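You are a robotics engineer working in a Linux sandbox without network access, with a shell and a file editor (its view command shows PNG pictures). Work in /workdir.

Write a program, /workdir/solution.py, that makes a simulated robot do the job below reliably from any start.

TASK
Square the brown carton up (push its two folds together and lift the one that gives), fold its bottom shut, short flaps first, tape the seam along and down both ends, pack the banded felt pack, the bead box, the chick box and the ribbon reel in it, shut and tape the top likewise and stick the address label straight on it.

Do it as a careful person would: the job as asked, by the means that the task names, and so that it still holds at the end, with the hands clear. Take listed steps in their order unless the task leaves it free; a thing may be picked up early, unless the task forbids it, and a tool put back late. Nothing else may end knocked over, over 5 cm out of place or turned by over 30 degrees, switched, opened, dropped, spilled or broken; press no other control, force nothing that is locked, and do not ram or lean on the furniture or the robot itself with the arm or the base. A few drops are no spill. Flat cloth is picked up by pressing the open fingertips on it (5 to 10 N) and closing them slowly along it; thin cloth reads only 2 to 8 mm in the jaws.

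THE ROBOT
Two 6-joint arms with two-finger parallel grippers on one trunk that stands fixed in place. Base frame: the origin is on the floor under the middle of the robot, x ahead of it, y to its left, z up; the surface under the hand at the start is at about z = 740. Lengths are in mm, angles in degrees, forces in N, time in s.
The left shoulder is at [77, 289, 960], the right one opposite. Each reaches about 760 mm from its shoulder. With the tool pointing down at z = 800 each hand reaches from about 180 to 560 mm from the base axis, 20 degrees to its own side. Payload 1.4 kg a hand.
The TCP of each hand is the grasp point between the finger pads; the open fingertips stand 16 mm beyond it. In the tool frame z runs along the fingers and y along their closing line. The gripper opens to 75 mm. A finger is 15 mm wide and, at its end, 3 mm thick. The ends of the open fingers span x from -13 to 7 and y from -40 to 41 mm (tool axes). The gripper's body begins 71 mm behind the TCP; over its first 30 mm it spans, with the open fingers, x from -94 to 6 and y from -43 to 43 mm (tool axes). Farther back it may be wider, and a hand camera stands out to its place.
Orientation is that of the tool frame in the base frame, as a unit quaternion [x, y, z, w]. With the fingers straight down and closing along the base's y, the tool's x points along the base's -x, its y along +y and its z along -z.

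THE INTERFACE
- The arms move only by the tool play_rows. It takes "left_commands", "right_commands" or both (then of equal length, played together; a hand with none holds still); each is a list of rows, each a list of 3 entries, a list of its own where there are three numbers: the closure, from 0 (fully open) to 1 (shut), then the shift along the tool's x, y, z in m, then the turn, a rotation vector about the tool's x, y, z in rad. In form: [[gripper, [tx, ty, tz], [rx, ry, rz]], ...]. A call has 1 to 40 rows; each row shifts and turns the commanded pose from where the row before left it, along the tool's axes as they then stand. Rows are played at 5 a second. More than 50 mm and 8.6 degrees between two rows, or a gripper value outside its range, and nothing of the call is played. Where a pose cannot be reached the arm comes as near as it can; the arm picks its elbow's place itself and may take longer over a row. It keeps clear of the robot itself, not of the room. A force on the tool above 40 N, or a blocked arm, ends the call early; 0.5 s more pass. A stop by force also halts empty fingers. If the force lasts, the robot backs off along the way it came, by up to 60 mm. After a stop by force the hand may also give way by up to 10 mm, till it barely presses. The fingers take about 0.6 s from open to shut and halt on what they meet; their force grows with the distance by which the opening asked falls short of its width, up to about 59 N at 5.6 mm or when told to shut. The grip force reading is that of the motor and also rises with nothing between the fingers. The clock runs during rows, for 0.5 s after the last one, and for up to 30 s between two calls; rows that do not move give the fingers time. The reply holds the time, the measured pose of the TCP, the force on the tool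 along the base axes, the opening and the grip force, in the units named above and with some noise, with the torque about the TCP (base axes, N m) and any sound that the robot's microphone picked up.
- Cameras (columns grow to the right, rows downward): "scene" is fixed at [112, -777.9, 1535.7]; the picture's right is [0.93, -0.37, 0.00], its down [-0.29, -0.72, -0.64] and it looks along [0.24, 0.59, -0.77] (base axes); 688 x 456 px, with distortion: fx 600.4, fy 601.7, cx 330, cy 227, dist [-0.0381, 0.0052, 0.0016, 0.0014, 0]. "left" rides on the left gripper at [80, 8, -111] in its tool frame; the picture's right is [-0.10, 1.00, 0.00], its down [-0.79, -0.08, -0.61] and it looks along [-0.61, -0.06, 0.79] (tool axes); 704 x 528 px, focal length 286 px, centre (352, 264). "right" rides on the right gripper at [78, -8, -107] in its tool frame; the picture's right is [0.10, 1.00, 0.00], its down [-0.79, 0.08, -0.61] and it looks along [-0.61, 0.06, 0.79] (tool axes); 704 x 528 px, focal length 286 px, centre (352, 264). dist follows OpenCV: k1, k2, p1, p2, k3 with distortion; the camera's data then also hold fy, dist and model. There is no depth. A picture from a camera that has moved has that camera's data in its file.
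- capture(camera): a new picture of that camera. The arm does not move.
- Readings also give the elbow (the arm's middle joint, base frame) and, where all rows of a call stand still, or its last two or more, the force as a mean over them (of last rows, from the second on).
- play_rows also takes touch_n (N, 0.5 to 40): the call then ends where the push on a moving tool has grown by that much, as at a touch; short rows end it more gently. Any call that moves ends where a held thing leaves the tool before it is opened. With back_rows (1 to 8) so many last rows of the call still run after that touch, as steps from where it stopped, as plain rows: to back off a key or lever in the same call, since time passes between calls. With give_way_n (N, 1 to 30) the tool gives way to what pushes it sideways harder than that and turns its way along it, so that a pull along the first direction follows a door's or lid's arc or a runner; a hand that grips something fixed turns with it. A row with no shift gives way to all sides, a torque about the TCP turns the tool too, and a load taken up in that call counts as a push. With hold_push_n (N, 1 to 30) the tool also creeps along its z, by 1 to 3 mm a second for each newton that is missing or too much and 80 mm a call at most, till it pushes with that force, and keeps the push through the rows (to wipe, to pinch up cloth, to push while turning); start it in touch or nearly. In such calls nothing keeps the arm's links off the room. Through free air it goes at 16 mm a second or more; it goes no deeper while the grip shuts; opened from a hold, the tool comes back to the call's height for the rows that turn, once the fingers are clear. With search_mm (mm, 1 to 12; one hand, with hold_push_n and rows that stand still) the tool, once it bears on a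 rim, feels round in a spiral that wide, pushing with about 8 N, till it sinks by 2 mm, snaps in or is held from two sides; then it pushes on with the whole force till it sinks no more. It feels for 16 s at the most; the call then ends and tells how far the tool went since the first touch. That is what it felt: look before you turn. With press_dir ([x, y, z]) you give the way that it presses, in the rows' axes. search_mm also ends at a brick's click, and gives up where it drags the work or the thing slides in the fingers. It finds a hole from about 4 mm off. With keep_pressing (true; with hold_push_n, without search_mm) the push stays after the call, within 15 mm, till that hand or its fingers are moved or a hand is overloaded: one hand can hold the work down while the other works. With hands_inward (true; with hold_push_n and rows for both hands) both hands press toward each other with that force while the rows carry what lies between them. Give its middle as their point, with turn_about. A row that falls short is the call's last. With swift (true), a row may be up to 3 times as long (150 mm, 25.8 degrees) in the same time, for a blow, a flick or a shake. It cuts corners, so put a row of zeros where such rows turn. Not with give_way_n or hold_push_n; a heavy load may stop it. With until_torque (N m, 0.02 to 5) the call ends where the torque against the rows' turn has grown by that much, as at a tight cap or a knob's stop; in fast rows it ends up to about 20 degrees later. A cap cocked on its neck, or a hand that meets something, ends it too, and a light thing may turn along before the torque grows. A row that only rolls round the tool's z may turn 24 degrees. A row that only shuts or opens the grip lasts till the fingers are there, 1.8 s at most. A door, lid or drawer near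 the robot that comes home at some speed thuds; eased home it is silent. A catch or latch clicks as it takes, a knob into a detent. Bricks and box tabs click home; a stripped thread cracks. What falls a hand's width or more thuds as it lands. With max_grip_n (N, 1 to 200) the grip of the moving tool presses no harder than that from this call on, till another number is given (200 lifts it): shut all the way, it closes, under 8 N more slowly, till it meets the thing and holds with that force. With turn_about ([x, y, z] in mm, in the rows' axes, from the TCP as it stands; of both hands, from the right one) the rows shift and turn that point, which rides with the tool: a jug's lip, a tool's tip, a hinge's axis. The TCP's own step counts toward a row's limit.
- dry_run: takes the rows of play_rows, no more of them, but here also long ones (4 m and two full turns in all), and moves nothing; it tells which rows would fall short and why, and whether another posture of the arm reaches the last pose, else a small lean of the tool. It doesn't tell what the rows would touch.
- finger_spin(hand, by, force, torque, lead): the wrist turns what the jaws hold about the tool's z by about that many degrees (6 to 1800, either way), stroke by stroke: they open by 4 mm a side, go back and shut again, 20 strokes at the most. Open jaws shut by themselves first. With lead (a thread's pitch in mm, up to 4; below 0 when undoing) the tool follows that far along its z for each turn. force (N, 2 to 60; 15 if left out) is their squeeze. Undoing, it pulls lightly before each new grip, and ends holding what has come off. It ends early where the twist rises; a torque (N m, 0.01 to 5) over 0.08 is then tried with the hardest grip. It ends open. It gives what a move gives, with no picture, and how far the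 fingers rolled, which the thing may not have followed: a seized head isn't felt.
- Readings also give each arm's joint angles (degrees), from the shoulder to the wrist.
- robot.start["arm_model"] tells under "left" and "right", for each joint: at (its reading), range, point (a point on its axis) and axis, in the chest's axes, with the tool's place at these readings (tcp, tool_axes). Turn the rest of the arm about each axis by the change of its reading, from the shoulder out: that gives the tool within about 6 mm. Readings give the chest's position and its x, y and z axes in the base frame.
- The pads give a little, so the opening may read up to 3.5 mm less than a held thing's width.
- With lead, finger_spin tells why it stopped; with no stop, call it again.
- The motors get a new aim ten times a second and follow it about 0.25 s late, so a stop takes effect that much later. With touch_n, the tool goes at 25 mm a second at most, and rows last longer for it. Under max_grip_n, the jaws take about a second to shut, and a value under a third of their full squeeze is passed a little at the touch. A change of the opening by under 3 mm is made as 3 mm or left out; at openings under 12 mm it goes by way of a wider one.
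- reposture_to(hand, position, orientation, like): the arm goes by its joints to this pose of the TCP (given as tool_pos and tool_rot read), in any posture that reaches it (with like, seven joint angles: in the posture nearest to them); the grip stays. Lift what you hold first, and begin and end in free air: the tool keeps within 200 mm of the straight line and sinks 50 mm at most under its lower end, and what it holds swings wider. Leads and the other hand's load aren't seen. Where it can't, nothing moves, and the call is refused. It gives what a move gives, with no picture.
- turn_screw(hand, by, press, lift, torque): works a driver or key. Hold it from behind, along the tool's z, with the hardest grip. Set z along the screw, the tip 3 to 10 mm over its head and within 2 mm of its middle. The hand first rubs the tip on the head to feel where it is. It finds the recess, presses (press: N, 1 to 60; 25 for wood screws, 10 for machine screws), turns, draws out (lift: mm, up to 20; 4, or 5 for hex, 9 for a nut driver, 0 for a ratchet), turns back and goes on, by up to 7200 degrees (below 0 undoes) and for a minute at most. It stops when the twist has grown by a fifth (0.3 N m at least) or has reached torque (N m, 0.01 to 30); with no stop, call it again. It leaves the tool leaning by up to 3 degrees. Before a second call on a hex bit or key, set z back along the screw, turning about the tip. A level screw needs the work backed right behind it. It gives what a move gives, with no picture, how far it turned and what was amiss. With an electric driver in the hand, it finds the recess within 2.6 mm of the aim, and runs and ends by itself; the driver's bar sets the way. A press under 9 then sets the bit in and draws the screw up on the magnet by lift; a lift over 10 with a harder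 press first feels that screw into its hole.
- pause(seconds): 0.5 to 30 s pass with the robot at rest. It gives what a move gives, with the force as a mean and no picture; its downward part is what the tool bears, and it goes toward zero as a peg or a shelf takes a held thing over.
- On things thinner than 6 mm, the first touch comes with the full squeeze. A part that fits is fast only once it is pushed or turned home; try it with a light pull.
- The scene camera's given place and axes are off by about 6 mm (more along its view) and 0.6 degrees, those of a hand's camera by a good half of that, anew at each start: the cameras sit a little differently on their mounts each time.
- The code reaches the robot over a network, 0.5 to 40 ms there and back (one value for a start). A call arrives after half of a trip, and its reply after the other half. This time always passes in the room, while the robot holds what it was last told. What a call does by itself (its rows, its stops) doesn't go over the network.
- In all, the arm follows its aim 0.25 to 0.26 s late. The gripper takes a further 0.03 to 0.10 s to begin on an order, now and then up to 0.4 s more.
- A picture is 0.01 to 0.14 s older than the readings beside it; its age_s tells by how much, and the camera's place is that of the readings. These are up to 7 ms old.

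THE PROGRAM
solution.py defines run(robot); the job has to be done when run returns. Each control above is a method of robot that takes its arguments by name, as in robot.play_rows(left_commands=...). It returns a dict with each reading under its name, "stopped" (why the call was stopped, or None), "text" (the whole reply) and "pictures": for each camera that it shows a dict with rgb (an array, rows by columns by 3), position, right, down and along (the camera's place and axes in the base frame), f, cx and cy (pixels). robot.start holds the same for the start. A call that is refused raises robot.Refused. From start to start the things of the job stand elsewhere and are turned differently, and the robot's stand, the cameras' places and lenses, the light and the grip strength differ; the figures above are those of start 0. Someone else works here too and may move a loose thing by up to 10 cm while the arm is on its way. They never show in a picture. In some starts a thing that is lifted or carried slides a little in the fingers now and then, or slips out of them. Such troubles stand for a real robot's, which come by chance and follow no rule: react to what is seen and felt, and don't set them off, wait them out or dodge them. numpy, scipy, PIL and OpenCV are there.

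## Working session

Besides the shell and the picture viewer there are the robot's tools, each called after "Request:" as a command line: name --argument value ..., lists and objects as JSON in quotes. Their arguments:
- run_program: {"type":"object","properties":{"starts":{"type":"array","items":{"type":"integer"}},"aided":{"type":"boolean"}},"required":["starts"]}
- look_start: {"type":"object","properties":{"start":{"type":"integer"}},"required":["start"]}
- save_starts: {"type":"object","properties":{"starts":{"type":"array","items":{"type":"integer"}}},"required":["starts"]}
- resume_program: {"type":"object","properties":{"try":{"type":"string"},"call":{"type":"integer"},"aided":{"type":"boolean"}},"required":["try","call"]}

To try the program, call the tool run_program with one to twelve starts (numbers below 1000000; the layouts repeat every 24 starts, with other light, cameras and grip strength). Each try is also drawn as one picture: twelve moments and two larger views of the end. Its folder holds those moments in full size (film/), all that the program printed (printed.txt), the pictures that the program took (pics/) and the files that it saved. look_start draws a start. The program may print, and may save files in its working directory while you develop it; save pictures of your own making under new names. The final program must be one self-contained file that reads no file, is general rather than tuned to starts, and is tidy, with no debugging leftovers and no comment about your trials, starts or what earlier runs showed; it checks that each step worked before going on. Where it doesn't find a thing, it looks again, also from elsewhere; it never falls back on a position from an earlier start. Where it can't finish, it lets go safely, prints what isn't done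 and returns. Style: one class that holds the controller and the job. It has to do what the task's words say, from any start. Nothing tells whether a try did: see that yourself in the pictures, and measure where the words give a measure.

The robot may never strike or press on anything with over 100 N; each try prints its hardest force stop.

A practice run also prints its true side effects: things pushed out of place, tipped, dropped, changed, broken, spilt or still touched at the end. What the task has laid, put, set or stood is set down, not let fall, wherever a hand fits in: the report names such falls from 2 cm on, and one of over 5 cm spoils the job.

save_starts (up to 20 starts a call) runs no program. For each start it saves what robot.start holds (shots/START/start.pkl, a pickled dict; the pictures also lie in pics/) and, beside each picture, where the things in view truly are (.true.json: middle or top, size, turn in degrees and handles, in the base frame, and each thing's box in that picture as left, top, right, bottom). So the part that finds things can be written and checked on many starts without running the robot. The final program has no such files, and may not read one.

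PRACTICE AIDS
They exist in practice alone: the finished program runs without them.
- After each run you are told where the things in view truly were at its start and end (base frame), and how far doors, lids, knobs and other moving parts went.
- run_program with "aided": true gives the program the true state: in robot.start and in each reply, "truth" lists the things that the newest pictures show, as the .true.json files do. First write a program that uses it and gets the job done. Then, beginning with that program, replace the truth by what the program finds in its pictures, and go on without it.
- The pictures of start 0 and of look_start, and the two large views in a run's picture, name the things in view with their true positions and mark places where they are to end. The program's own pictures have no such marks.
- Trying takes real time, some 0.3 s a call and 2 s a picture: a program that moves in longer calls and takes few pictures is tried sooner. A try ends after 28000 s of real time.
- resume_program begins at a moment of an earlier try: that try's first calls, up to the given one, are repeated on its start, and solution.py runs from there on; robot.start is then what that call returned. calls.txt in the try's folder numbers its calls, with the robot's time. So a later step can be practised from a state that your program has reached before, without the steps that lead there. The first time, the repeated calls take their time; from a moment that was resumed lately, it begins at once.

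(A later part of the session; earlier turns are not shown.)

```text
truly, at the start (base frame, mm): brown carton middle [503.0, -85.0, 742.0], turned -94.0 degrees; banded felt pack middle [486.0, 285.0, 753.0], turned -82.0 degrees; brown carton inside top [461.0, -82.0, 818.0], turned -94.0 degrees; bead box middle [377.0, 93.0, 754.0], turned 120.0 degrees; chick box middle [356.0, 211.0, 757.0], turned 140.0 degrees; ribbon reel middle [369.0, 346.0, 752.0], turned 164.0 degrees; address label middle [669.0, 175.0, 815.0], turned -98.0 degrees; brown carton front bottom flap middle [417.0, -79.0, 742.0], turned to 0.0 degrees (shut 90.0, open 0.0); brown carton left bottom flap middle [423.0, -44.0, 748.0], turned to 0.0 degrees (shut 90.0, open 0.0); brown carton back bottom flap middle [408.0, -229.0, 751.0], turned to 0.0 degrees (shut 90.0, open 0.0); brown carton left wall middle [505.0, -50.0, 748.0], turned to 2.0 degrees (shut 90.0, open 0.0); brown carton right bottom flap middle [410.0, -264.0, 744.0], turned to -0.0 degrees (shut 90.0, open 0.0); brown carton back wall middle [494.0, -234.0, 751.0], turned to 178.0 degrees (shut 90.0, open 0.0); brown carton right wall middle [492.0, -269.0, 744.0], turned to 2.0 degrees (shut 90.0, open 0.0); brown carton left top flap middle [588.0, -55.0, 748.0], turned to 0.0 degrees (shut 90.0, open 0.0); brown carton front top flap middle [589.0, -90.0, 742.0], turned to 0.0 degrees (shut 90.0, open 0.0)
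truly, at the end (base frame, mm): brown carton middle [392.0, -166.0, 790.0], turned 139.0 degrees; address label middle [669.0, 175.0, 815.0], turned -98.0 degrees; brown carton right top flap middle [386.0, -59.0, 834.0], turned to 90.4 degrees (shut 90.0, open 0.0); brown carton back top flap middle [466.0, -78.0, 838.0], turned to 90.3 degrees (shut 90.0, open 0.0); brown carton front top flap middle [417.0, -137.0, 838.0], turned to 90.3 degrees (shut 90.0, open 0.0); brown carton left top flap middle [497.0, -156.0, 834.0], turned to 90.0 degrees (shut 90.0, open 0.0); brown carton right wall middle [357.0, -34.0, 790.0], turned to 89.3 degrees (shut 90.0, open 0.0); brown carton back wall middle [491.0, -49.0, 790.0], turned to 90.7 degrees (shut 90.0, open 0.0); brown carton left wall middle [526.0, -180.0, 790.0], turned to 89.3 degrees (shut 90.0, open 0.0); red tape gun middle [537.0, -502.0, 769.0], turned 45.0 degrees; label feeder middle [694.0, 172.0, 777.0], turned -98.0 degrees
truly, parts that move: brown carton front bottom flap turns from 90 (shut) to 0 (open) degrees: 0 at the start, -2.3 to 90.3 on the way, 90 at the end; brown carton left bottom flap turns from 90 (shut) to 0 (open) degrees: 0 at the start, 0 to 147.3 on the way, 89.7 at the end; brown carton back bottom flap turns from 90 (shut) to 0 (open) degrees: 0 at the start, -17.2 to 90.3 on the way, 90 at the end; brown carton left wall turns from 90 (shut) to 0 (open) degrees: 2 at the start, 2 to 135 on the way, 89.3 at the end; brown carton right bottom flap turns from 90 (shut) to 0 (open) degrees: -0 at the start, -0 to 145 on the way, 89.7 at the end; brown carton back wall turns from 90 (shut) to 0 (open) degrees: 178 at the start, 45 to 178 on the way, 90.7 at the end; brown carton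 right wall turns from 90 (shut) to 0 (open) degrees: 2 at the start, 2 to 135 on the way, 89.3 at the end; brown carton left top flap turns from 90 (shut) to 0 (open) degrees: 0 at the start, -10.4 to 143.4 on the way, 90 at the end

start 68: the program ran to its end; ended at 1341 s after 732 calls; force stops 0; side effects: none; picture: runs/119_start68/film.png
truly, at the start (base frame, mm): brown carton middle [434.0, -277.0, 742.0], turned -91.0 degrees; banded felt pack middle [460.0, 125.0, 753.0], turned 93.0 degrees; brown carton inside top [392.0, -276.0, 818.0], turned -91.0 degrees; bead box middle [552.0, -117.0, 754.0], turned 131.0 degrees; chick box middle [316.0, 45.0, 757.0], turned -170.0 degrees; ribbon reel middle [279.0, 151.0, 752.0], turned -70.0 degrees; address label middle [588.0, 55.0, 815.0], turned -90.0 degrees; brown carton left bottom flap middle [352.0, -240.0, 748.0], turned to 0.0 degrees (shut 90.0, open 0.0); brown carton front bottom flap middle [348.0, -275.0, 742.0], turned to 0.0 degrees (shut 90.0, open 0.0); brown carton left wall middle [435.0, -241.0, 748.0], turned to 2.0 degrees (shut 90.0, open 0.0); brown carton back bottom flap middle [346.0, -425.0, 751.0], turned to 0.0 degrees (shut 90.0, open 0.0); brown carton back wall middle [432.0, -426.0, 751.0], turned to 178.0 degrees (shut 90.0, open 0.0); brown carton left top flap middle [517.0, -242.0, 748.0], turned to 0.0 degrees (shut 90.0, open 0.0); brown carton right bottom flap middle [349.0, -461.0, 744.0], turned to -0.0 degrees (shut 90.0, open 0.0); brown carton front top flap middle [520.0, -278.0, 742.0], turned to 0.0 degrees (shut 90.0, open 0.0); brown carton right wall middle [432.0, -462.0, 744.0], turned to 2.0 degrees (shut 90.0, open 0.0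)
truly, at the end (base frame, mm): brown carton middle [414.0, -180.0, 790.0], turned 142.0 degrees; address label middle [588.0, 55.0, 815.0], turned -90.0 degrees; brown carton right top flap middle [403.0, -73.0, 834.0], turned to 90.0 degrees (shut 90.0, open 0.0); brown carton back top flap middle [484.0, -88.0, 838.0], turned to 90.1 degrees (shut 90.0, open 0.0); brown carton front top flap middle [437.0, -150.0, 838.0], turned to 90.3 degrees (shut 90.0, open 0.0); brown carton back wall middle [507.0, -58.0, 790.0], turned to 91.0 degrees (shut 90.0, open 0.0); brown carton right wall middle [373.0, -50.0, 790.0], turned to 89.0 degrees (shut 90.0, open 0.0); brown carton left top flap middle [518.0, -165.0, 834.0], turned to 90.0 degrees (shut 90.0, open 0.0); brown carton left wall middle [548.0, -189.0, 790.0], turned to 89.0 degrees (shut 90.0, open 0.0); label feeder middle [614.0, 55.0, 777.0], turned -90.0 degrees; leaflet middle [827.0, -320.0, 873.0], turned -90.0 degrees; tissue paper ream middle [828.0, 90.0, 755.0], turned -87.0 degrees
truly, parts that move: brown carton left bottom flap turns from 90 (shut) to 0 (open) degrees: 0 at the start, 0 to 151.1 on the way, 89.7 at the end; brown carton front bottom flap turns from 90 (shut) to 0 (open) degrees: 0 at the start, -1.7 to 90.4 on the way, 90 at the end; brown carton left wall turns from 90 (shut) to 0 (open) degrees: 2 at the start, 2 to 135 on the way, 89 at the end; brown carton back bottom flap turns from 90 (shut) to 0 (open) degrees: 0 at the start, -18.6 to 90.4 on the way, 90 at the end; brown carton back wall turns from 90 (shut) to 0 (open) degrees: 178 at the start, 45 to 178 on the way, 91 at the end; brown carton left top flap turns from 90 (shut) to 0 (open) degrees: 0 at the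 start, -13.3 to 145.9 on the way, 90 at the end; brown carton right bottom flap turns from 90 (shut) to 0 (open) degrees: -0 at the start, -0 to 145.7 on the way, 89.7 at the end; brown carton front top flap turns from 90 (shut) to 0 (open) degrees: 0 at the start, -2.2 to 90.6 on the way, 90.3 at the end

start 69: the program ran to its end; ended at 1095 s after 589 calls; force stops 0; side effects: none; picture: runs/119_start69/film.png
truly, at the start (base frame, mm): brown carton middle [395.0, -184.0, 742.0], turned -85.0 degrees; banded felt pack middle [284.0, 87.0, 753.0], turned -11.0 degrees; brown carton inside top [353.0, -188.0, 818.0], turned -85.0 degrees; bead box middle [418.0, 108.0, 754.0], turned -162.0 degrees; chick box middle [385.0, -16.0, 757.0], turned -13.0 degrees; ribbon reel middle [392.0, 219.0, 752.0], turned -72.0 degrees; address label middle [540.0, 106.0, 815.0], turned -83.0 degrees; brown carton left bottom flap middle [310.0, -156.0, 748.0], turned to 0.0 degrees (shut 90.0, open 0.0); brown carton front bottom flap middle [309.0, -192.0, 742.0], turned to 0.0 degrees (shut 90.0, open 0.0); brown carton left wall middle [392.0, -149.0, 748.0], turned to 2.0 degrees (shut 90.0, open 0.0); brown carton back bottom flap middle [322.0, -341.0, 751.0], turned to 0.0 degrees (shut 90.0, open 0.0); brown carton back wall middle [408.0, -333.0, 751.0], turned to 178.0 degrees (shut 90.0, open 0.0); brown carton left top flap middle [474.0, -142.0, 748.0], turned to 0.0 degrees (shut 90.0, open 0.0); brown carton front top flap middle [481.0, -176.0, 742.0], turned to 0.0 degrees (shut 90.0, open 0.0); brown carton back top flap middle [494.0, -326.0, 751.0], turned to 0.0 degrees (shut 90.0, open 0.0); red tape gun middle [393.0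, -564.0, 769.0], turned -17.0 degrees
truly, at the end (base frame, mm): brown carton middle [388.0, -163.0, 790.0], turned 139.0 degrees; address label middle [419.0, -124.0, 840.0], turned -130.0 degrees; red tape gun middle [386.0, -563.0, 769.0], turned -17.0 degrees; brown carton front top flap middle [413.0, -134.0, 838.0], turned to 90.2 degrees (shut 90.0, open 0.0); brown carton left top flap middle [490.0, -153.0, 834.0], turned to 89.9 degrees (shut 90.0, open 0.0); brown carton left wall middle [520.0, -177.0, 790.0], turned to 87.5 degrees (shut 90.0, open 0.0); brown carton back top flap middle [459.0, -72.0, 838.0], turned to 90.2 degrees (shut 90.0, open 0.0); brown carton right top flap middle [382.0, -53.0, 833.0], turned to 91.7 degrees (shut 90.0, open 0.0)
truly, parts that move: brown carton left bottom flap turns from 90 (shut) to 0 (open) degrees: 0 at the start, 0 to 147.9 on the way, 89.7 at the end; brown carton front bottom flap turns from 90 (shut) to 0 (open) degrees: 0 at the start, -2.4 to 90.3 on the way, 90 at the end; brown carton left wall turns from 90 (shut) to 0 (open) degrees: 2 at the start, 2 to 135 on the way, 87.5 at the end; brown carton back bottom flap turns from 90 (shut) to 0 (open) degrees: 0 at the start, -19.6 to 90.2 on the way, 90 at the end; brown carton back wall turns from 90 (shut) to 0 (open) degrees: 178 at the start, 45 to 178 on the way, 92.5 at the end; brown carton left top flap turns from 90 (shut) to 0 (open) degrees: 0 at the start, -13.7 to 144.1 on the way, 89.9 at the end; brown carton front top flap turns from 90 (shut) to 0 (open) degrees: 0 at the start, 0 to 90.4 on the way, 90.2 at the end; brown carton back top flap turns from 90 (shut) to 0 (open) degrees: 0 at the start, 0 to 90.3 on the way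, 90.2 at the end

start 70: the program ran to its end; ended at 1126 s after 593 calls; force stops 0; side effects: none; picture: runs/119_start70/film.png
truly, at the start (base frame, mm): brown carton middle [445.0, -317.0, 742.0], turned -95.0 degrees; banded felt pack middle [603.0, -108.0, 753.0], turned -18.0 degrees; brown carton inside top [403.0, -313.0, 818.0], turned -95.0 degrees; bead box middle [342.0, -93.0, 754.0], turned 87.0 degrees; chick box middle [451.0, 205.0, 757.0], turned -143.0 degrees; ribbon reel middle [458.0, 15.0, 752.0], turned 172.0 degrees; address label middle [617.0, 71.0, 815.0], turned -91.0 degrees; brown carton left bottom flap middle [366.0, -275.0, 748.0], turned to 0.0 degrees (shut 90.0, open 0.0); brown carton front bottom flap middle [359.0, -310.0, 742.0], turned to 0.0 degrees (shut 90.0, open 0.0); brown carton left wall middle [448.0, -282.0, 748.0], turned to 2.0 degrees (shut 90.0, open 0.0); brown carton back bottom flap middle [346.0, -459.0, 751.0], turned to 0.0 degrees (shut 90.0, open 0.0); brown carton left top flap middle [530.0, -289.0, 748.0], turned to 0.0 degrees (shut 90.0, open 0.0); brown carton back wall middle [432.0, -466.0, 751.0], turned to 178.0 degrees (shut 90.0, open 0.0); brown carton front top flap middle [531.0, -324.0, 742.0], turned to 0.0 degrees (shut 90.0, open 0.0); brown carton back top flap middle [518.0, -474.0, 751.0], turned to 0.0 degrees (shut 90.0, open 0.0)
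truly, at the end (base frame, mm): brown carton middle [400.0, -166.0, 790.0], turned 141.0 degrees; address label middle [434.0, -128.0, 840.0], turned -128.0 degrees; brown carton front top flap middle [424.0, -136.0, 838.0], turned to 90.3 degrees (shut 90.0, open 0.0); brown carton left top flap middle [505.0, -152.0, 834.0], turned to 90.1 degrees (shut 90.0, open 0.0); brown carton left wall middle [535.0, -176.0, 790.0], turned to 89.2 degrees (shut 90.0, open 0.0); brown carton right top flap middle [391.0, -59.0, 832.0], turned to 92.9 degrees (shut 90.0, open 0.0); brown carton back top flap middle [471.0, -75.0, 838.0], turned to 90.2 degrees (shut 90.0, open 0.0); red tape gun middle [471.0, -650.0, 769.0], turned -1.0 degrees; brown carton right wall middle [361.0, -35.0, 790.0], turned to 89.2 degrees (shut 90.0, open 0.0)
truly, parts that move: brown carton left bottom flap turns from 90 (shut) to 0 (open) degrees: 0 at the start, 0 to 147.2 on the way, 89.7 at the end; brown carton front bottom flap turns from 90 (shut) to 0 (open) degrees: 0 at the start, -1.5 to 90.3 on the way, 89.9 at the end; brown carton left wall turns from 90 (shut) to 0 (open) degrees: 2 at the start, 2 to 135 on the way, 89.2 at the end; brown carton back bottom flap turns from 90 (shut) to 0 (open) degrees: 0 at the start, -20 to 90.3 on the way, 89.9 at the end; brown carton left top flap turns from 90 (shut) to 0 (open) degrees: 0 at the start, -12.6 to 146.5 on the way, 90.1 at the end; brown carton back wall turns from 90 (shut) to 0 (open) degrees: 178 at the start, 45 to 178 on the way, 90.8 at the end; brown carton front top flap turns from 90 (shut) to 0 (open) degrees: 0 at the start, 0 to 90.5 on the way, 90.3 at the end; brown carton back top flap turns from 90 (shut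) to 0 (open) degrees: 0 at the start, 0 to 90.4 on the way, 90.2 at the end

start 71: the program ran to its end; ended at 1046 s after 571 calls; force stops 0; side effects: none; picture: runs/119_start71/film.png
truly, at the start (base frame, mm): brown carton middle [554.0, -214.0, 742.0], turned -121.0 degrees; banded felt pack middle [398.0, 172.0, 753.0], turned -2.0 degrees; brown carton inside top [518.0, -192.0, 818.0], turned -121.0 degrees; bead box middle [387.0, -82.0, 754.0], turned -166.0 degrees; chick box middle [343.0, 16.0, 757.0], turned -161.0 degrees; ribbon reel middle [288.0, 165.0, 752.0], turned 129.0 degrees; address label middle [596.0, 69.0, 815.0], turned -65.0 degrees; brown carton back bottom flap middle [403.0, -298.0, 751.0], turned to 0.0 degrees (shut 90.0, open 0.0); brown carton front bottom flap middle [480.0, -170.0, 742.0], turned to 0.0 degrees (shut 90.0, open 0.0); brown carton left bottom flap middle [501.0, -141.0, 748.0], turned to 0.0 degrees (shut 90.0, open 0.0); brown carton right bottom flap middle [388.0, -330.0, 744.0], turned to -0.0 degrees (shut 90.0, open 0.0); label feeder middle [619.0, 80.0, 777.0], turned -65.0 degrees; brown carton back wall middle [477.0, -343.0, 751.0], turned to 178.0 degrees (shut 90.0, open 0.0); brown carton left wall middle [572.0, -184.0, 748.0], turned to 2.0 degrees (shut 90.0, open 0.0); brown carton back top flap middle [551.0, -387.0, 751.0], turned to 0.0 degrees (shut 90.0, open 0.0); brown carton front top flap middle [628.0, -258.0, 742.0], turned to 0.0 degrees (shut 90.0, open 0.0)
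truly, at the end (base frame, mm): brown carton middle [378.0, -346.0, 790.0], turned 168.0 degrees; banded felt pack middle [390.0, 167.0, 766.0], turned -1.0 degrees; brown carton inside top [394.0, -271.0, 748.0], turned 168.0 degrees; bead box middle [428.0, 76.0, 754.0], turned -30.0 degrees; chick box middle [529.0, 210.0, 757.0], turned -90.0 degrees; ribbon reel middle [288.0, 165.0, 752.0], turned 129.0 degrees; address label middle [596.0, 69.0, 815.0], turned -65.0 degrees; brown carton front top flap middle [378.0, -346.0, 876.0], turned to 0.4 degrees (shut 90.0, open 0.0); brown carton back top flap middle [405.0, -195.0, 876.0], turned to -0.0 degrees (shut 90.0, open 0.0); brown carton left top flap middle [500.0, -294.0, 872.0], turned to 1.3 degrees (shut 90.0, open 0.0); brown carton right top flap middle [282.0, -247.0, 872.0], turned to 0.2 degrees (shut 90.0, open 0.0); brown carton left wall middle [501.0, -294.0, 790.0], turned to 87.7 degrees (shut 90.0, open 0.0); brown carton back wall middle [405.0, -195.0, 790.0], turned to 92.3 degrees (shut 90.0, open 0.0); brown carton right wall middle [282.0, -246.0, 790.0], turned to 87.7 degrees (shut 90.0, open 0.0); brown carton front bottom flap middle [386.0, -309.0, 742.0], turned to 90.2 degrees (shut 90.0, open 0.0); brown carton left bottom flap middle [463.0, -288.0, 746.0], turned to 89.9 degrees (shut 90.0, open 0.0)
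truly, parts that move: brown carton back bottom flap turns from 90 (shut) to 0 (open) degrees: 0 at the start, -17.8 to 90.3 on the way, 90 at the end; brown carton front bottom flap turns from 90 (shut) to 0 (open) degrees: 0 at the start, -2.5 to 90.4 on the way, 90.2 at the end; brown carton left bottom flap turns from 90 (shut) to 0 (open) degrees: 0 at the start, 0 to 147.6 on the way, 89.9 at the end; brown carton right bottom flap turns from 90 (shut) to 0 (open) degrees: -0 at the start, -0 to 150 on the way, 89.9 at the end; brown carton back wall turns from 90 (shut) to 0 (open) degrees: 178 at the start, 45 to 178 on the way, 92.3 at the end; brown carton left wall turns from 90 (shut) to 0 (open) degrees: 2 at the start, 2 to 135 on the way, 87.7 at the end; brown carton back top flap turns from 90 (shut) to 0 (open) degrees: 0 at the start, 0 to 3.2 on the way, -0 at the end; brown carton front top flap turns from 90 (shut) to 0 (open) degrees: 0 at the start, 0 to 1.9 on the way, 0.4 at the end

start 72: the program ran to its end; ended at 1091 s after 578 calls; force stops 0; side effects: none; picture: runs/119_start72/film.png
truly, at the start (base frame, mm): banded felt pack middle [349.0, 176.0, 753.0], turned -172.0 degrees; brown carton inside top [258.0, -193.0, 818.0], turned -86.0 degrees; bead box middle [233.0, 40.0, 754.0], turned -6.0 degrees; chick box middle [382.0, 21.0, 757.0], turned -13.0 degrees; ribbon reel middle [187.0, 201.0, 752.0], turned 100.0 degrees; address label middle [488.0, 105.0, 815.0], turned -90.0 degrees; brown carton left wall middle [297.0, -155.0, 748.0], turned to 2.0 degrees (shut 90.0, open 0.0); brown carton back wall middle [310.0, -340.0, 751.0], turned to 178.0 degrees (shut 90.0, open 0.0); brown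 carton front top flap middle [386.0, -184.0, 742.0], turned to 0.0 degrees (shut 90.0, open 0.0); brown carton left top flap middle [380.0, -149.0, 748.0], turned to 0.0 degrees (shut 90.0, open 0.0); brown carton back top flap middle [396.0, -334.0, 751.0], turned to 0.0 degrees (shut 90.0, open 0.0); brown carton front bottom flap middle [214.0, -196.0, 742.0], turned to 0.0 degrees (shut 90.0, open 0.0); brown carton left bottom flap middle [215.0, -160.0, 748.0], turned to 0.0 degrees (shut 90.0, open 0.0); brown carton back bottom flap middle [223.0, -345.0, 751.0], turned to 0.0 degrees (shut 90.0, open 0.0); brown carton right wall middle [312.0, -375.0, 744.0], turned to 2.0 degrees (shut 90.0, open 0.0); brown carton right top flap middle [394.0, -369.0, 744.0], turned to -0.0 degrees (shut 90.0, open 0.0)
truly, at the end (base frame, mm): brown carton middle [387.0, -159.0, 790.0], turned 139.0 degrees; address label middle [413.0, -119.0, 840.0], turned -130.0 degrees; red tape gun middle [364.0, -576.0, 769.0], turned 5.0 degrees; brown carton front top flap middle [412.0, -130.0, 838.0], turned to 90.2 degrees (shut 90.0, open 0.0); brown carton left top flap middle [490.0, -148.0, 834.0], turned to 90.5 degrees (shut 90.0, open 0.0); brown carton left wall middle [520.0, -172.0, 790.0], turned to 87.9 degrees (shut 90.0, open 0.0); brown carton back top flap middle [458.0, -68.0, 838.0], turned to 90.1 degrees (shut 90.0, open 0.0); brown carton right top flap middle [380.0, -50.0, 834.0], turned to 90.8 degrees (shut 90.0, open 0.0); brown carton front bottom flap middle [412.0, -130.0, 742.0], turned to 90.0 degrees (shut 90.0, open 0.0); label feeder middle [514.0, 105.0, 777.0], turned -90.0 degrees
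truly, parts that move: brown carton left wall turns from 90 (shut) to 0 (open) degrees: 2 at the start, 2 to 135 on the way, 87.9 at the end; brown carton back wall turns from 90 (shut) to 0 (open) degrees: 178 at the start, 45 to 178 on the way, 92.1 at the end; brown carton front top flap turns from 90 (shut) to 0 (open) degrees: 0 at the start, -1.7 to 90.4 on the way, 90.2 at the end; brown carton left top flap turns from 90 (shut) to 0 (open) degrees: 0 at the start, -12.3 to 149 on the way, 90.5 at the end; brown carton back top flap turns from 90 (shut) to 0 (open) degrees: 0 at the start, 0 to 90.3 on the way, 90.1 at the end; brown carton front bottom flap turns from 90 (shut) to 0 (open) degrees: 0 at the start, -1.7 to 90.3 on the way, 90 at the end; brown carton left bottom flap turns from 90 (shut) to 0 (open) degrees: 0 at the start, 0 to 147.3 on the way, 89.7 at the end; brown carton back bottom flap turns from 90 (shut) to 0 (open) degrees: 0 at the start, -20 to 90.3 on the way, 89.9 at the end
```

```bash
cd /workdir; ./rs.sh 119 12 | cut -c1-170; python3 lq.py 119
```

```text
--- start51: 500 944.3 == step 17 fold the top's long flaps cpu
 38  58.5 survey flat 0.99; gun 0.98; feeder 0.81; ribbon 0.94; felt 0.97; bead 0.72; chick 0.87;
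pack the bead box: the hands find no way to the bead box.
328 657.5 inside bead box False
  !! 517 stopped in row 8 (left hand): the arm was blocked (hand on something outside)
tape the top: an arm was stopped at its work.
  !! 518  {'stops so far': 1}
  !! 519  {'stops so far': 1}
  !! 520  {'stops so far': 1}
  !! 521  {'stops so far': 1}
  !! 522  {'stops so far': 1}
  !! 523  {'stops so far': 1}
  !! 524  {'stops so far': 1}
--- start56: 624 1157.1 == step 17 fold the top's long flaps cp
 38  56.9 survey flat 0.98; gun 0.98; feeder 0.82; ribbon 0.95; felt 0.98; bead 0.94; chick 0.76;
  !! 193 stopped in row 7 (left hand): the arm was blocked (hand on something outside)
tape the bottom: an arm was stopped at its work.
  !! 194  {'stops so far': 1}
  !! 195  {'stops so far': 1}
  !! 196  {'stops so far': 1}
  !! 197  {'stops so far': 1}
  !! 198  {'stops so far': 1}
  !! 199  {'stops so far': 1}
  !! 200  {'stops so far': 1}
  !! 201  {'stops so far': 1}
  !! 204  {'stops so far': 1}
--- start58: 136 269.8 == step 2 square the carton up cpu 27
 38  59.2 survey flat 0.98; gun 0.94; feeder 0.68; ribbon 0.96; felt 0.97; bead 0.58; chick 0.86;
  !! 82 stopped in row 4 (right hand): the held thing left the tool
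move the ribbon reel out of the way: the ribbon reel has slipped out of the fingers.
  !! 140  {'left hand out of reach, approached as far as the arm can': 'row 11 (row 11: the arm would meet the other arm; short by 7.0 mm and 0.0 degrees)'}
stand it bottom up: an arm was stopped at its work.
      4 stand it bottom up: the hands find no way to the carton.
FAIL Stuck('5 attempts to stand it bottom up have failed') [('achieve', 2268)]
--- start63:  50  86.0 == step 1 turn the tape gun to the hand 
 38  56.6 survey flat 0.97; gun 0.98; feeder 0.81; ribbon 0.95; felt 0.98; bead 0.81; chick 0.78;
FAIL Stuck('5 attempts to move the bead box out of the way have failed') [('achieve', 2260), ('square', 1454), ('make_room', 1391), ('tidy', 1357), ('achieve', 2268)]
--- start64: 694 1293.6 == step 21 take the hands away cpu 0
 38  56.2 survey flat 0.96; gun 0.95; feeder 0.87; ribbon 0.91; felt 0.97; bead 0.87; chick 0.78;
pack the chick box: the hands find no way to the chick box.
332 646.7 inside chick box False
      2 fold the top's long flaps: the carton isn't where it was.
  !! 521 stopped in row 7 (left hand): the arm was blocked (hand on something outside)
tape the top: an arm was stopped at its work.
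  !! 522  {'stops so far': 1}
  !! 523  {'stops so far': 1}
  !! 524  {'stops so far': 1}
  !! 525  {'stops so far': 1}
  !! 526  {'stops so far': 1}
  !! 527  {'stops so far': 1}
--- start66: 184 362.5 == step 6 fold the bottom's long flaps c
 38  57.2 survey flat 0.97; gun 0.96; feeder 0.76; ribbon 0.90; felt 0.97; bead 0.85; chick 0.95;
 45  77.2 stays felt pack False [0.1 0.0 -0.7]
move the felt pack out of the way: the felt pack isn't between the fingers.
  !! 89 stopped in row 4 (left hand): the force on the tool passed its limit at 40 N (the readings are from after the stop)
square the carton up: an arm was stopped at its work.
  !! 90  {'stops so far': '1, the hardest at 40 N'}
  !! 91  {'stops so far': '1, the hardest at 40 N'}
  !! 92  {'stops so far': '1, the hardest at 40 N'}
  !! 93  {'stops so far': '1, the hardest at 40 N'}
  !! 96  {'stops so far': '1, the hardest at 40 N'}
  !! 99  {'stops so far': '1, the hardest at 40 N'}
  !! 100  {'stops so far': '1, the hardest at 40 N'}
--- start67: 476 870.0 == step 17 fold the top's long flaps cpu
 38  57.2 survey flat 0.98; gun 0.98; feeder 0.77; ribbon 0.86; felt 0.89; bead 0.74; chick 0.72;
315 593.7 stays chick box False [-0.0 0.0 0.0]
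pack the chick box: the chick box isn't between the fingers.
325 615.5 inside chick box False
pack the chick box: the hands find no way to the chick box.
339 634.8 inside chick box False
  !! 493 stopped in row 7 (left hand): the arm was blocked (hand on something outside)
tape the top: an arm was stopped at its work.
  !! 494  {'stops so far': 1}
  !! 495  {'stops so far': 1}
  !! 496  {'stops so far': 1}
  !! 497  {'stops so far': 1}
--- start68: 474 864.3 == step 17 fold the top's long flaps cpu
 38  57.6 survey flat 0.97; gun 0.99; feeder 0.86; ribbon 0.92; felt 0.98; bead 0.83; chick 0.82;
 57  97.1 stays bead box False [0.1 -0.0 -0.5]
move the bead box out of the way: the bead box isn't between the fingers.
  !! 491 stopped in row 7 (left hand): the arm was blocked (hand on something outside)
tape the top: an arm was stopped at its work.
  !! 492  {'stops so far': 1}
  !! 493  {'stops so far': 1}
  !! 494  {'stops so far': 1}
  !! 495  {'stops so far': 1}
  !! 496  {'stops so far': 1}
  !! 497  {'stops so far': 1}
  !! 498  {'stops so far': 1}
--- start69: 589 1095.2 == step 21 take the hands away cpu 0
 38  57.0 survey flat 0.99; gun 0.97; feeder 0.80; ribbon 0.93; felt 0.99; bead 0.78; chick 0.90;
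 58  97.6 stays chick box False [0.0 0.0 0.0]
move the chick box out of the way: the chick box isn't between the fingers.
588 1091.9 label true [1 -27 50] yaw -89 [840.0, 840.0] True
--- start70: 593 1126.2 == step 21 take the hands away cpu 0
 38  56.5 survey flat 0.96; gun 0.99; feeder 0.74; ribbon 0.98; felt 0.97; bead 0.92; chick 0.87;
592 1123.1 label true [3 -26 50] yaw -89 [840.0, 840.0] True
--- start71: 349 705.3 == step 9 stand it top up cpu 2
 38  57.2 survey flat 0.97; gun 0.97; feeder 0.78; ribbon 0.94; felt 0.98; bead 0.85; chick 0.83;
  !! 191 stopped in row 7 (left hand): the arm was blocked (hand on something outside)
tape the bottom: an arm was stopped at its work.
  !! 192  {'stops so far': 1}
  !! 193  {'stops so far': 1}
  !! 194  {'stops so far': 1}
  !! 195  {'stops so far': 1}
  !! 196  {'stops so far': 1}
  !! 197  {'stops so far': 1}
  !! 198  {'stops so far': 1}
  !! 199  {'stops so far': 1}
  !! 202  {'stops so far': 1}
--- start72: 578 1090.7 == step 21 take the hands away cpu 0
 38  56.9 survey flat 0.99; gun 0.99; feeder 0.80; ribbon 0.91; felt 0.98; bead 0.92; chick 0.82;
577 1087.3 label true [-4 -29 50] yaw -89 [840.0, 840.0] True
_start64 671 tip [0.2 -43.1 4.6] -> [0.8 -41.5 6.5] pitch 24 sw 0 label [3.7 -13.7 0.0] -> [3.7 -11.5 8.0] -2 err [-0.7 0.6 0.3]
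_start69 567 tip [1.6 -44.3 6.2] -> [0.9 -41.3 13.3] pitch 24 sw 33 label [4.9 2.7 0.0] -> [5.2 4.6 9.0] -0 err [0.0 0.0 0.0]
_start70 571 tip [-0.0 -41.8 6.4] -> [2.4 -40.5 11.4] pitch 29 sw 0 label [7.9 14.3 0.0] -> [9.9 20.3 9.0] -0 err [0.0 -0.2 -0.5]
_start72 556 tip [-0.3 -43.5 4.5] -> [0.3 -41.4 9.2] pitch 24 sw 10 label [2.9 -1.5 0.0] -> [2.9 -0.5 8.0] 0 err [-0.0 -0.0 -0.9]
```

```bash
cd /workdir && sed -i "s/k not in('t','taken',/k not in('t','stops so far','taken',/" dev.py && sed -i "s/grep -vE \"heard': '\[a-z, \]\*'}\"/grep -vE \"heard': '[a-z, ]*'}|[0-9]  .'stops so far\"/" rs.sh && ./rs.sh 119 30 | grep -v survey | cut -c1-150 | sed -E 's/\(the readings.*//' | awk '/^---/{p=($2~/start(51|56|66|71|64)/)} p' ; python3 tp.py 119 51 512 520
```

```text
--- start51: 500 944.3 == step 17 fold the top's long flaps cpu
pack the bead box: the hands find no way to the bead box.
328 657.5 inside bead box False
  !! 517 stopped in row 8 (left hand): the arm was blocked (hand on something outside)
tape the top: an arm was stopped at its work.
  !! 553  {'heard': 'rip, snap, rip', 'stops so far': 1}
  !! 568 stopped in row 10 (right hand): the arm was blocked
tape the top: the tape gun was stopped.
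  !! 572  {'heard': 'snap', 'stops so far': 2}
  !! 604  {'heard': 'snap, rip', 'stops so far': 2}
  !! 628  {'heard': 'snap', 'stops so far': 2}
tape the top: the tape gun ran off the seam.
  !! 664  {'heard': 'snap, rip', 'stops so far': 2}
  !! 678  {'heard': 'rip, rip', 'stops so far': 2}
tape the top: the tape gun ran off the seam.
  !! 691  {'heard': 'snap', 'stops so far': 2}
  !! 725  {'heard': 'snap, rip', 'stops so far': 2}
tape the top: the tape gun ran off the seam.
  !! 750  {'heard': 'snap', 'stops so far': 2}
FAIL Stuck('5 attempts to tape the top have failed') [('achieve', 2268)]
--- start56: 624 1157.1 == step 17 fold the top's long flaps cp
  !! 193 stopped in row 7 (left hand): the arm was blocked (hand on something outside)
tape the bottom: an arm was stopped at its work.
  !! 246 stopped in row 9 (right hand): the arm was blocked
tape the bottom: the tape gun was stopped.
  !! 250  {'heard': 'snap', 'stops so far': 2}
  !! 297  {'heard': 'rip, rip', 'stops so far': 2}
tape the bottom: the tape gun ran off the seam.
  !! 311  {'heard': 'snap', 'stops so far': 2}
  !! 380  {'heard': 'snap', 'stops so far': 2}
  !! 641 stopped in row 7 (left hand): the arm was blocked (hand on something outside)
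tape the top: an arm was stopped at its work.
  !! 647 stopped in row 1 (right hand): the force on the tool passed its limit at 40 N 
  !! 677  {'heard': 'snap, rip', 'stops so far': '4, the hardest at 40 N'}
  !! 691  {'heard': 'rip, rip', 'stops so far': '4, the hardest at 40 N'}
tape the top: the tape gun ran off the seam.
  !! 704  {'heard': 'snap', 'stops so far': '4, the hardest at 40 N'}
  !! 738  {'heard': 'snap, rip', 'stops so far': '4, the hardest at 40 N'}
tape the top: the tape gun ran off the seam.
  !! 765  {'heard': 'snap', 'stops so far': '4, the hardest at 40 N'}
  !! 799  {'heard': 'snap, rip', 'stops so far': '4, the hardest at 40 N'}
  !! 813  {'heard': 'rip, rip', 'stops so far': '4, the hardest at 40 N'}
  !! 823  {'heard': 'snap', 'stops so far': '4, the hardest at 40 N'}
tape the top: the tape gun ran off the seam.
  !! 859  {'heard': 'snap, rip', 'stops so far': '4, the hardest at 40 N'}
  !! 883  {'heard': 'snap', 'stops so far': '4, the hardest at 40 N'}
tape the top: the tape gun ran off the seam.
FAIL Stuck('5 attempts to tape the top have failed') [('achieve', 2268)]
--- start64: 694 1293.6 == step 21 take the hands away cpu 0
pack the chick box: the hands find no way to the chick box.
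332 646.7 inside chick box False
      2 fold the top's long flaps: the carton isn't where it was.
  !! 521 stopped in row 7 (left hand): the arm was blocked (hand on something outside)
tape the top: an arm was stopped at its work.
  !! 557  {'heard': 'rip, snap, rip', 'stops so far': 1}
  !! 571 stopped in row 8 (right hand): the arm was blocked
tape the top: the tape gun was stopped.
  !! 575  {'heard': 'snap', 'stops so far': 2}
  !! 607  {'heard': 'snap, rip', 'stops so far': 2}
  !! 621  {'heard': 'rip, rip', 'stops so far': 2}
  !! 625  {'heard': 'rip, rip', 'stops so far': 2}
  !! 640  {'heard': 'snap', 'stops so far': 2}
693 1290.7 label true [-5 -28 50] yaw -91 [839.0, 840.0] True
--- start66: 184 362.5 == step 6 fold the bottom's long flaps c
 45  77.2 stays felt pack False [0.1 0.0 -0.7]
move the felt pack out of the way: the felt pack isn't between the fingers.
  !! 89 stopped in row 4 (left hand): the force on the tool passed its limit at 40 N 
square the carton up: an arm was stopped at its work.
tape the bottom: the tape gun ran off the seam.
  !! 217  {'heard': 'snap', 'stops so far': '1, the hardest at 40 N'}
  !! 273  {'heard': 'snap', 'stops so far': '1, the hardest at 40 N'}
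tape the bottom: the tape gun ran off the seam.
  !! 277  {'right hand out of reach, approached as far as the arm can': "row 13 (row 13: the arm can't take that pose from this posture; short by 6.0 
  !! 281  {'heard': 'thud', 'stops so far': '1, the hardest at 40 N'}
  !! 291  {'right hand out of reach, approached as far as the arm can': 'row 1 (row 1: joint 4 at its end (1 is at the shoulder); short by 20.0 mm and
      5 take the tape gun: the gun can't be found as it should be.
FAIL Stuck('5 attempts to take the tape gun have failed') [('achieve', 2260), ('seal', 1949), ('achieve', 2268)]
--- start71: 349 705.3 == step 9 stand it top up cpu 2
  !! 191 stopped in row 7 (left hand): the arm was blocked (hand on something outside)
tape the bottom: an arm was stopped at its work.
  !! 220 stopped in row 15 (right hand): the held thing left the tool
tape the bottom: the gun has slipped out of the fingers.
  !! 266  {'heard': 'rip, rip', 'stops so far': 1}
  !! 280  {'heard': 'rip, rip', 'stops so far': 1}
  !! 297  {'heard': 'snap', 'stops so far': 1}
pack the felt pack: the fingers missed the felt pack.
369 734.4 inside felt pack False
pack the felt pack: the felt pack can't be found as it should be.
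421 815.0 inside felt pack False
pack the felt pack: the felt pack can't be found as it should be.
472 895.9 inside felt pack False
pack the felt pack: the felt pack can't be found as it should be.
523 975.8 inside felt pack False
pack the felt pack: the felt pack can't be found as it should be.
FAIL Stuck('5 attempts to pack the felt pack have failed') [('achieve', 2268)]
512 964 roller [-374 340 38] tau-85 lean-87 F [2 2 3] m21 L [3 -3 135] [-1 0 -2] w21.8  
513 964 roller [-374 340 38] tau-85 lean-87 F [2 2 3] m21 L [3 -3 135] [-0 0 -0] w21.8  
514 965 roller [-374 341 42] tau-85 lean-87 F [2 1 3] m21 L [-3 2 103] [-1 -0 -0] w21.8  
515 968 roller [-374 341 42] tau-85 lean-87 F [2 1 3] m21 L [4 -2 72] [-0 0 -5] w21.8  
516 970 roller [-374 341 42] tau-85 lean-87 F [2 1 3] m21 L [6 2 53] [1 -0 -10] w21.8  
517 973 roller [-368 347 21] tau-79 lean-83 F [2 2 6] m21 L [-4 1 57] [0 0 1] w21.8  stopped in row 8 (left hand): the arm wa
518 974 roller [-354 354 -18] tau-72 lean-79 F [2 2 5] m21 L [-5 1 62] [-2 0 -2] w21.8  
519 976 roller [-354 355 -18] tau-72 lean-79 F [2 1 5] m21 L [16 -2 137] [-0 0 3] w21.8  
520 978 roller [-339 360 -17] tau-65 lean-74 F [4 4 8] m21 L [16 -2 137] [-0 0 3] w21.8  
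```

```bash
cd /workdir && python3 - <<'E'
import sys; sys.path.insert(0,'/workdir')
from x3 import *
for k,cs in ((51,(516,517,518,519,520,521,522,523)),(66,(88,89,90,91)),(58,(81,82,83,139,140,141))):
  for c in cs:
    try: st=load_state(119,c,k)
    except Exception: continue
    g=Dev.__new__(Dev); g.__dict__.update(st)
    print(k,c,*[h[0]+' aim-q '+f1(g.aim[h]-g.angles(h))+' q '+f0(g.angles(h)) for h in SIDE])
    if st['reading'].get('stopped') or any('reach' in x for x in st['reading']): print(st['reading']['text'][:900].split('left_tool')[0])
E
```

```text
51 516 l aim-q [-0.1 4.1 2.5 7.7 -0.7 0.0] q [53 45 74 23 100 11] r aim-q [-0.1 -1.8 -0.7 0.5 -2.7 -0.0] q [-66 45 77 55 79 97]
51 517 l aim-q [0.0 0.0 0.0 0.0 0.0 0.0] q [53 45 75 20 100 11] r aim-q [-0.2 -2.5 -1.1 0.8 -5.8 -0.1] q [-66 46 77 54 82 97]
t: 972.7

51 518 l aim-q [0.1 0.8 -0.1 -1.0 0.2 -0.0] q [53 45 73 21 100 11] r aim-q [-0.1 -2.4 -0.6 1.0 -4.1 0.2] q [-66 48 79 53 86 97]
51 519 l aim-q [0.2 -2.0 0.9 -2.6 0.3 0.1] q [54 41 62 41 100 12] r aim-q [0.0 -2.4 -0.5 0.8 -4.1 0.2] q [-66 48 79 53 86 97]
51 520 l aim-q [0.2 -2.0 1.0 -2.7 0.3 0.2] q [54 41 62 41 100 12] r aim-q [-0.6 -3.7 -1.0 1.3 -3.9 -0.7] q [-66 47 76 60 90 98]
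51 521 l aim-q [0.2 -2.0 1.0 -2.7 0.3 0.2] q [54 41 62 41 100 12] r aim-q [0.4 -2.6 -1.0 0.4 -6.3 0.2] q [-66 48 80 49 80 97]
51 522 l aim-q [0.2 -2.1 1.1 -2.7 0.3 0.1] q [54 41 62 41 100 12] r aim-q [0.7 0.0 0.5 -0.7 -0.4 0.8] q [-67 53 81 41 77 96]
51 523 l aim-q [0.2 -2.1 1.1 -2.8 0.3 0.1] q [54 41 62 41 100 12] r aim-q [0.6 0.0 0.4 0.9 -0.1 0.6] q [-67 53 81 39 77 97]
66 89 l aim-q [0.0 0.0 0.0 0.0 0.0 0.0] q [33 43 119 -15 58 48] r aim-q [0.0 0.0 0.0 0.0 0.0 0.0] q [-21 -3 125 26 75 -15]
t: 155.2

66 90 l aim-q [-0.1 0.2 -0.2 0.7 -0.2 -0.2] q [33 44 119 -15 58 48] r aim-q [-0.3 0.3 -0.5 -1.1 1.5 -0.2] q [-20 -3 125 28 74 -15]
66 91 l aim-q [-0.6 -0.5 -0.3 0.9 -0.4 -0.4] q [31 31 121 -3 57 46] r aim-q [-0.2 0.1 -0.4 -1.3 1.7 -0.3] q [-20 -3 125 28 73 -15]
58 81 l aim-q [0.3 -0.3 -0.1 0.6 0.6 0.7] q [-20 -10 100 59 89 -1] r aim-q [0.1 -0.4 0.2 0.0 0.2 0.4] q [60 32 97 49 90 -14]
58 83 l aim-q [0.4 0.0 -0.2 0.2 0.6 0.7] q [-21 -9 100 59 89 -2] r aim-q [0.2 -0.1 0.1 -0.1 0.2 0.3] q [60 36 100 43 90 -14]
58 139 l aim-q [-0.8 0.6 -1.6 0.5 -0.1 0.0] q [83 34 117 -48 106 -61] r aim-q [-0.2 0.5 -0.8 0.2 0.1 0.2] q [-20 -10 101 60 90 -0]
58 140 l aim-q [0.0 0.0 0.0 0.0 0.0 0.0] q [80 45 96 -41 103 -62] r aim-q [-0.2 0.4 -0.7 0.2 0.1 0.3] q [-20 -10 101 60 90 -0]
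t: 284.6

58 141 l aim-q [0.0 0.5 -0.4 0.3 0.2 0.5] q [79 46 95 -41 102 -62] r aim-q [-0.1 0.0 -0.3 0.4 0.2 -0.2] q [-20 -10 101 60 90 -0]
t: 285.3
```

```bash
cd /workdir && python3 - <<'E'
import sys; sys.path.insert(0,'/workdir')
from x3 import *
for k,c in ((51,517),(66,89),(58,140),(58,82)):
    try: st=load_state(119,c,k)
    except Exception as e: print(k,c,'none'); continue
    t=st['reading']['text']; print(k,c,'\n'.join(l for l in t.split('\n') if not l.startswith(('left_','right_','chest','truth')))[:900])
E
grep -n '82 stopped' runs/119_start58/log.txt; grep -l reposture *.py old/*.py 2>/dev/null | head
```

```text
51 517 t: 972.7
left joints allow a turn about the tool's z of: [130.0, -110.0]
stops so far: 1
stopped in row 8 (left hand): the arm was blocked (hand on something outside); the commanded pose is now the measured one
66 89 t: 155.2
left joints allow a turn about the tool's z of: [170.0, -70.0]
right joints allow a turn about the tool's z of: [140.0, -100.0]
stops so far: 1, the hardest at 40 N
stopped in row 4 (left hand): the force on the tool passed its limit at 40 N (the readings are from after the stop); the commanded pose is now the measured one
58 140 t: 284.6
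left hand out of reach, approached as far as the arm can: row 11 (row 11: the arm would meet the other arm; short by 7.0 mm and 0.0 degrees)
left joints allow a turn about the tool's z of: [40.0, 0.0]
58 82 none
13:  !! 82 stopped in row 4 (right hand): the held thing left the tool; the commanded pose is now the measured one {}
```

```bash
cd /workdir; cat > solution.py <<'E'
import sys; sys.path.insert(0,'/workdir')
from x3 import *
@guarded
def run(robot):
    g=Dev(robot,None,at=1)
    def tourq(tag):
        for h in SIDE:
            out=[]
            for q in (PARKED,SURVEY[h][0],SURVEY[h][1],SURVEY[h][2],PARKED):
                g.play({h:[np.array(q,float)]},mm=40,deg=7.5); out.append(f1(g.aim[h]-g.angles(h)))
            g.say(tag,h,*out)
    def sync(h,q):
        p,R=forward(h,q)[:2]; t=g.reading['t']
        try:
            r=g.call('reposture_to',hand=h,position=p.tolist(),orientation=Rotation.from_matrix(R).as_quat().tolist(),like=np.insert(q,2,0).tolist())
            g.aim[h]=q; g.say('sync',h,'dt %.1f'%(r['t']-t),f1(g.aim[h]-g.angles(h)),f1(g.aim[OTHER[h]]-g.angles(OTHER[h])),[l for l in r['text'].split('\n') if not l.startswith(('left_','right_','chest','truth'))])
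        except robot.Refused as e: g.say('refused',e)
    tourq('base'); tourq('base2')
    for h in SIDE: g.aim[h]=g.aim[h]+A(1,2,-1,3,3,2)
    tourq('off')
    for h in SIDE: sync(h,g.angles(h))
    tourq('synced')
    for h in SIDE:
        for i in range(3): sync(h,PARKED+A(0,1,0,2,0,0))
    tourq('synced2')
E
echo
```

```text
(no output)
```

Request:
run_program --starts '[51]' --aided true

```text
start 51: the program ran to its end; ended at 95 s after 58 calls; force stops 0; side effects: none; picture: runs/120_start51/film.png
truly, at the start (base frame, mm): banded felt pack middle [374.0, 183.0, 753.0], turned 85.0 degrees; brown carton inside top [409.0, -212.0, 818.0], turned -178.0 degrees; bead box middle [194.0, 177.0, 754.0], turned 4.0 degrees; chick box middle [331.0, -30.0, 757.0], turned 91.0 degrees; ribbon reel middle [252.0, -7.0, 752.0], turned 90.0 degrees; address label middle [488.0, 55.0, 815.0], turned -90.0 degrees; brown carton back wall middle [260.0, -258.0, 751.0], turned to 178.0 degrees (shut 90.0, open 0.0); brown carton back bottom flap middle [258.0, -172.0, 751.0], turned to 0.0 degrees (shut 90.0, open 0.0); brown carton back top flap middle [263.0, -344.0, 751.0], turned to 0.0 degrees (shut 90.0, open 0.0); brown carton left wall middle [445.0, -253.0, 748.0], turned to 2.0 degrees (shut 90.0, open 0.0); brown carton front bottom flap middle [408.0, -167.0, 742.0], turned to 0.0 degrees (shut 90.0, open 0.0); brown carton front top flap middle [413.0, -340.0, 742.0], turned to 0.0 degrees (shut 90.0, open 0.0); brown carton left bottom flap middle [443.0, -170.0, 748.0], turned to 0.0 degrees (shut 90.0, open 0.0); brown carton left top flap middle [448.0, -335.0, 748.0], turned to 0.0 degrees (shut 90.0, open 0.0);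 label feeder middle [514.0, 55.0, 777.0], turned -90.0 degrees; red tape gun middle [367.0, -623.0, 769.0], turned 5.0 degrees
truly, at the end (base frame, mm): banded felt pack middle [374.0, 183.0, 753.0], turned 85.0 degrees; brown carton inside top [409.0, -212.0, 818.0], turned -178.0 degrees; bead box middle [194.0, 177.0, 754.0], turned 4.0 degrees; chick box middle [331.0, -30.0, 757.0], turned 91.0 degrees; ribbon reel middle [252.0, -7.0, 752.0], turned 90.0 degrees; address label middle [488.0, 55.0, 815.0], turned -90.0 degrees; brown carton back top flap middle [263.0, -344.0, 751.0], turned to 0.0 degrees (shut 90.0, open 0.0); brown carton front top flap middle [413.0, -340.0, 742.0], turned to 0.0 degrees (shut 90.0, open 0.0); brown carton left top flap middle [448.0, -335.0, 748.0], turned to 0.0 degrees (shut 90.0, open 0.0); brown carton back wall middle [260.0, -258.0, 751.0], turned to 178.0 degrees (shut 90.0, open 0.0); brown carton left wall middle [445.0, -253.0, 748.0], turned to 2.0 degrees (shut 90.0, open 0.0); red tape gun middle [367.0, -623.0, 769.0], turned 5.0 degrees; brown carton back bottom flap middle [258.0, -172.0, 751.0], turned to 0.0 degrees (shut 90.0, open 0.0); brown carton front bottom flap middle [408.0, -167.0, 742.0], turned to 0.0 degrees (shut 90.0, open 0.0); brown carton left bottom flap middle [443.0, -170.0, 748.0], turned to 0.0 degrees (shut 90.0, open 0.0); leaflet middle [727.0, -320.0, 873.0], turned -90.0 degrees
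truly, parts that move: brown carton back wall turns from 90 (shut) to 0 (open) degrees: 178 at the start, 178 to 178 on the way, 178 at the end; brown carton back bottom flap turns from 90 (shut) to 0 (open) degrees: 0 at the start, 0 to 0 on the way, 0 at the end; brown carton back top flap turns from 90 (shut) to 0 (open) degrees: 0 at the start, 0 to 0 on the way, 0 at the end; brown carton left wall turns from 90 (shut) to 0 (open) degrees: 2 at the start, 2 to 2 on the way, 2 at the end; brown carton front bottom flap turns from 90 (shut) to 0 (open) degrees: 0 at the start, 0 to 0 on the way, 0 at the end; brown carton front top flap turns from 90 (shut) to 0 (open) degrees: 0 at the start, 0 to 0 on the way, 0 at the end; brown carton left bottom flap turns from 90 (shut) to 0 (open) degrees: 0 at the start, 0 to 0 on the way, 0 at the end; brown carton left top flap turns from 90 (shut) to 0 (open) degrees: 0 at the start, 0 to 0 on the way, 0 at the end
```

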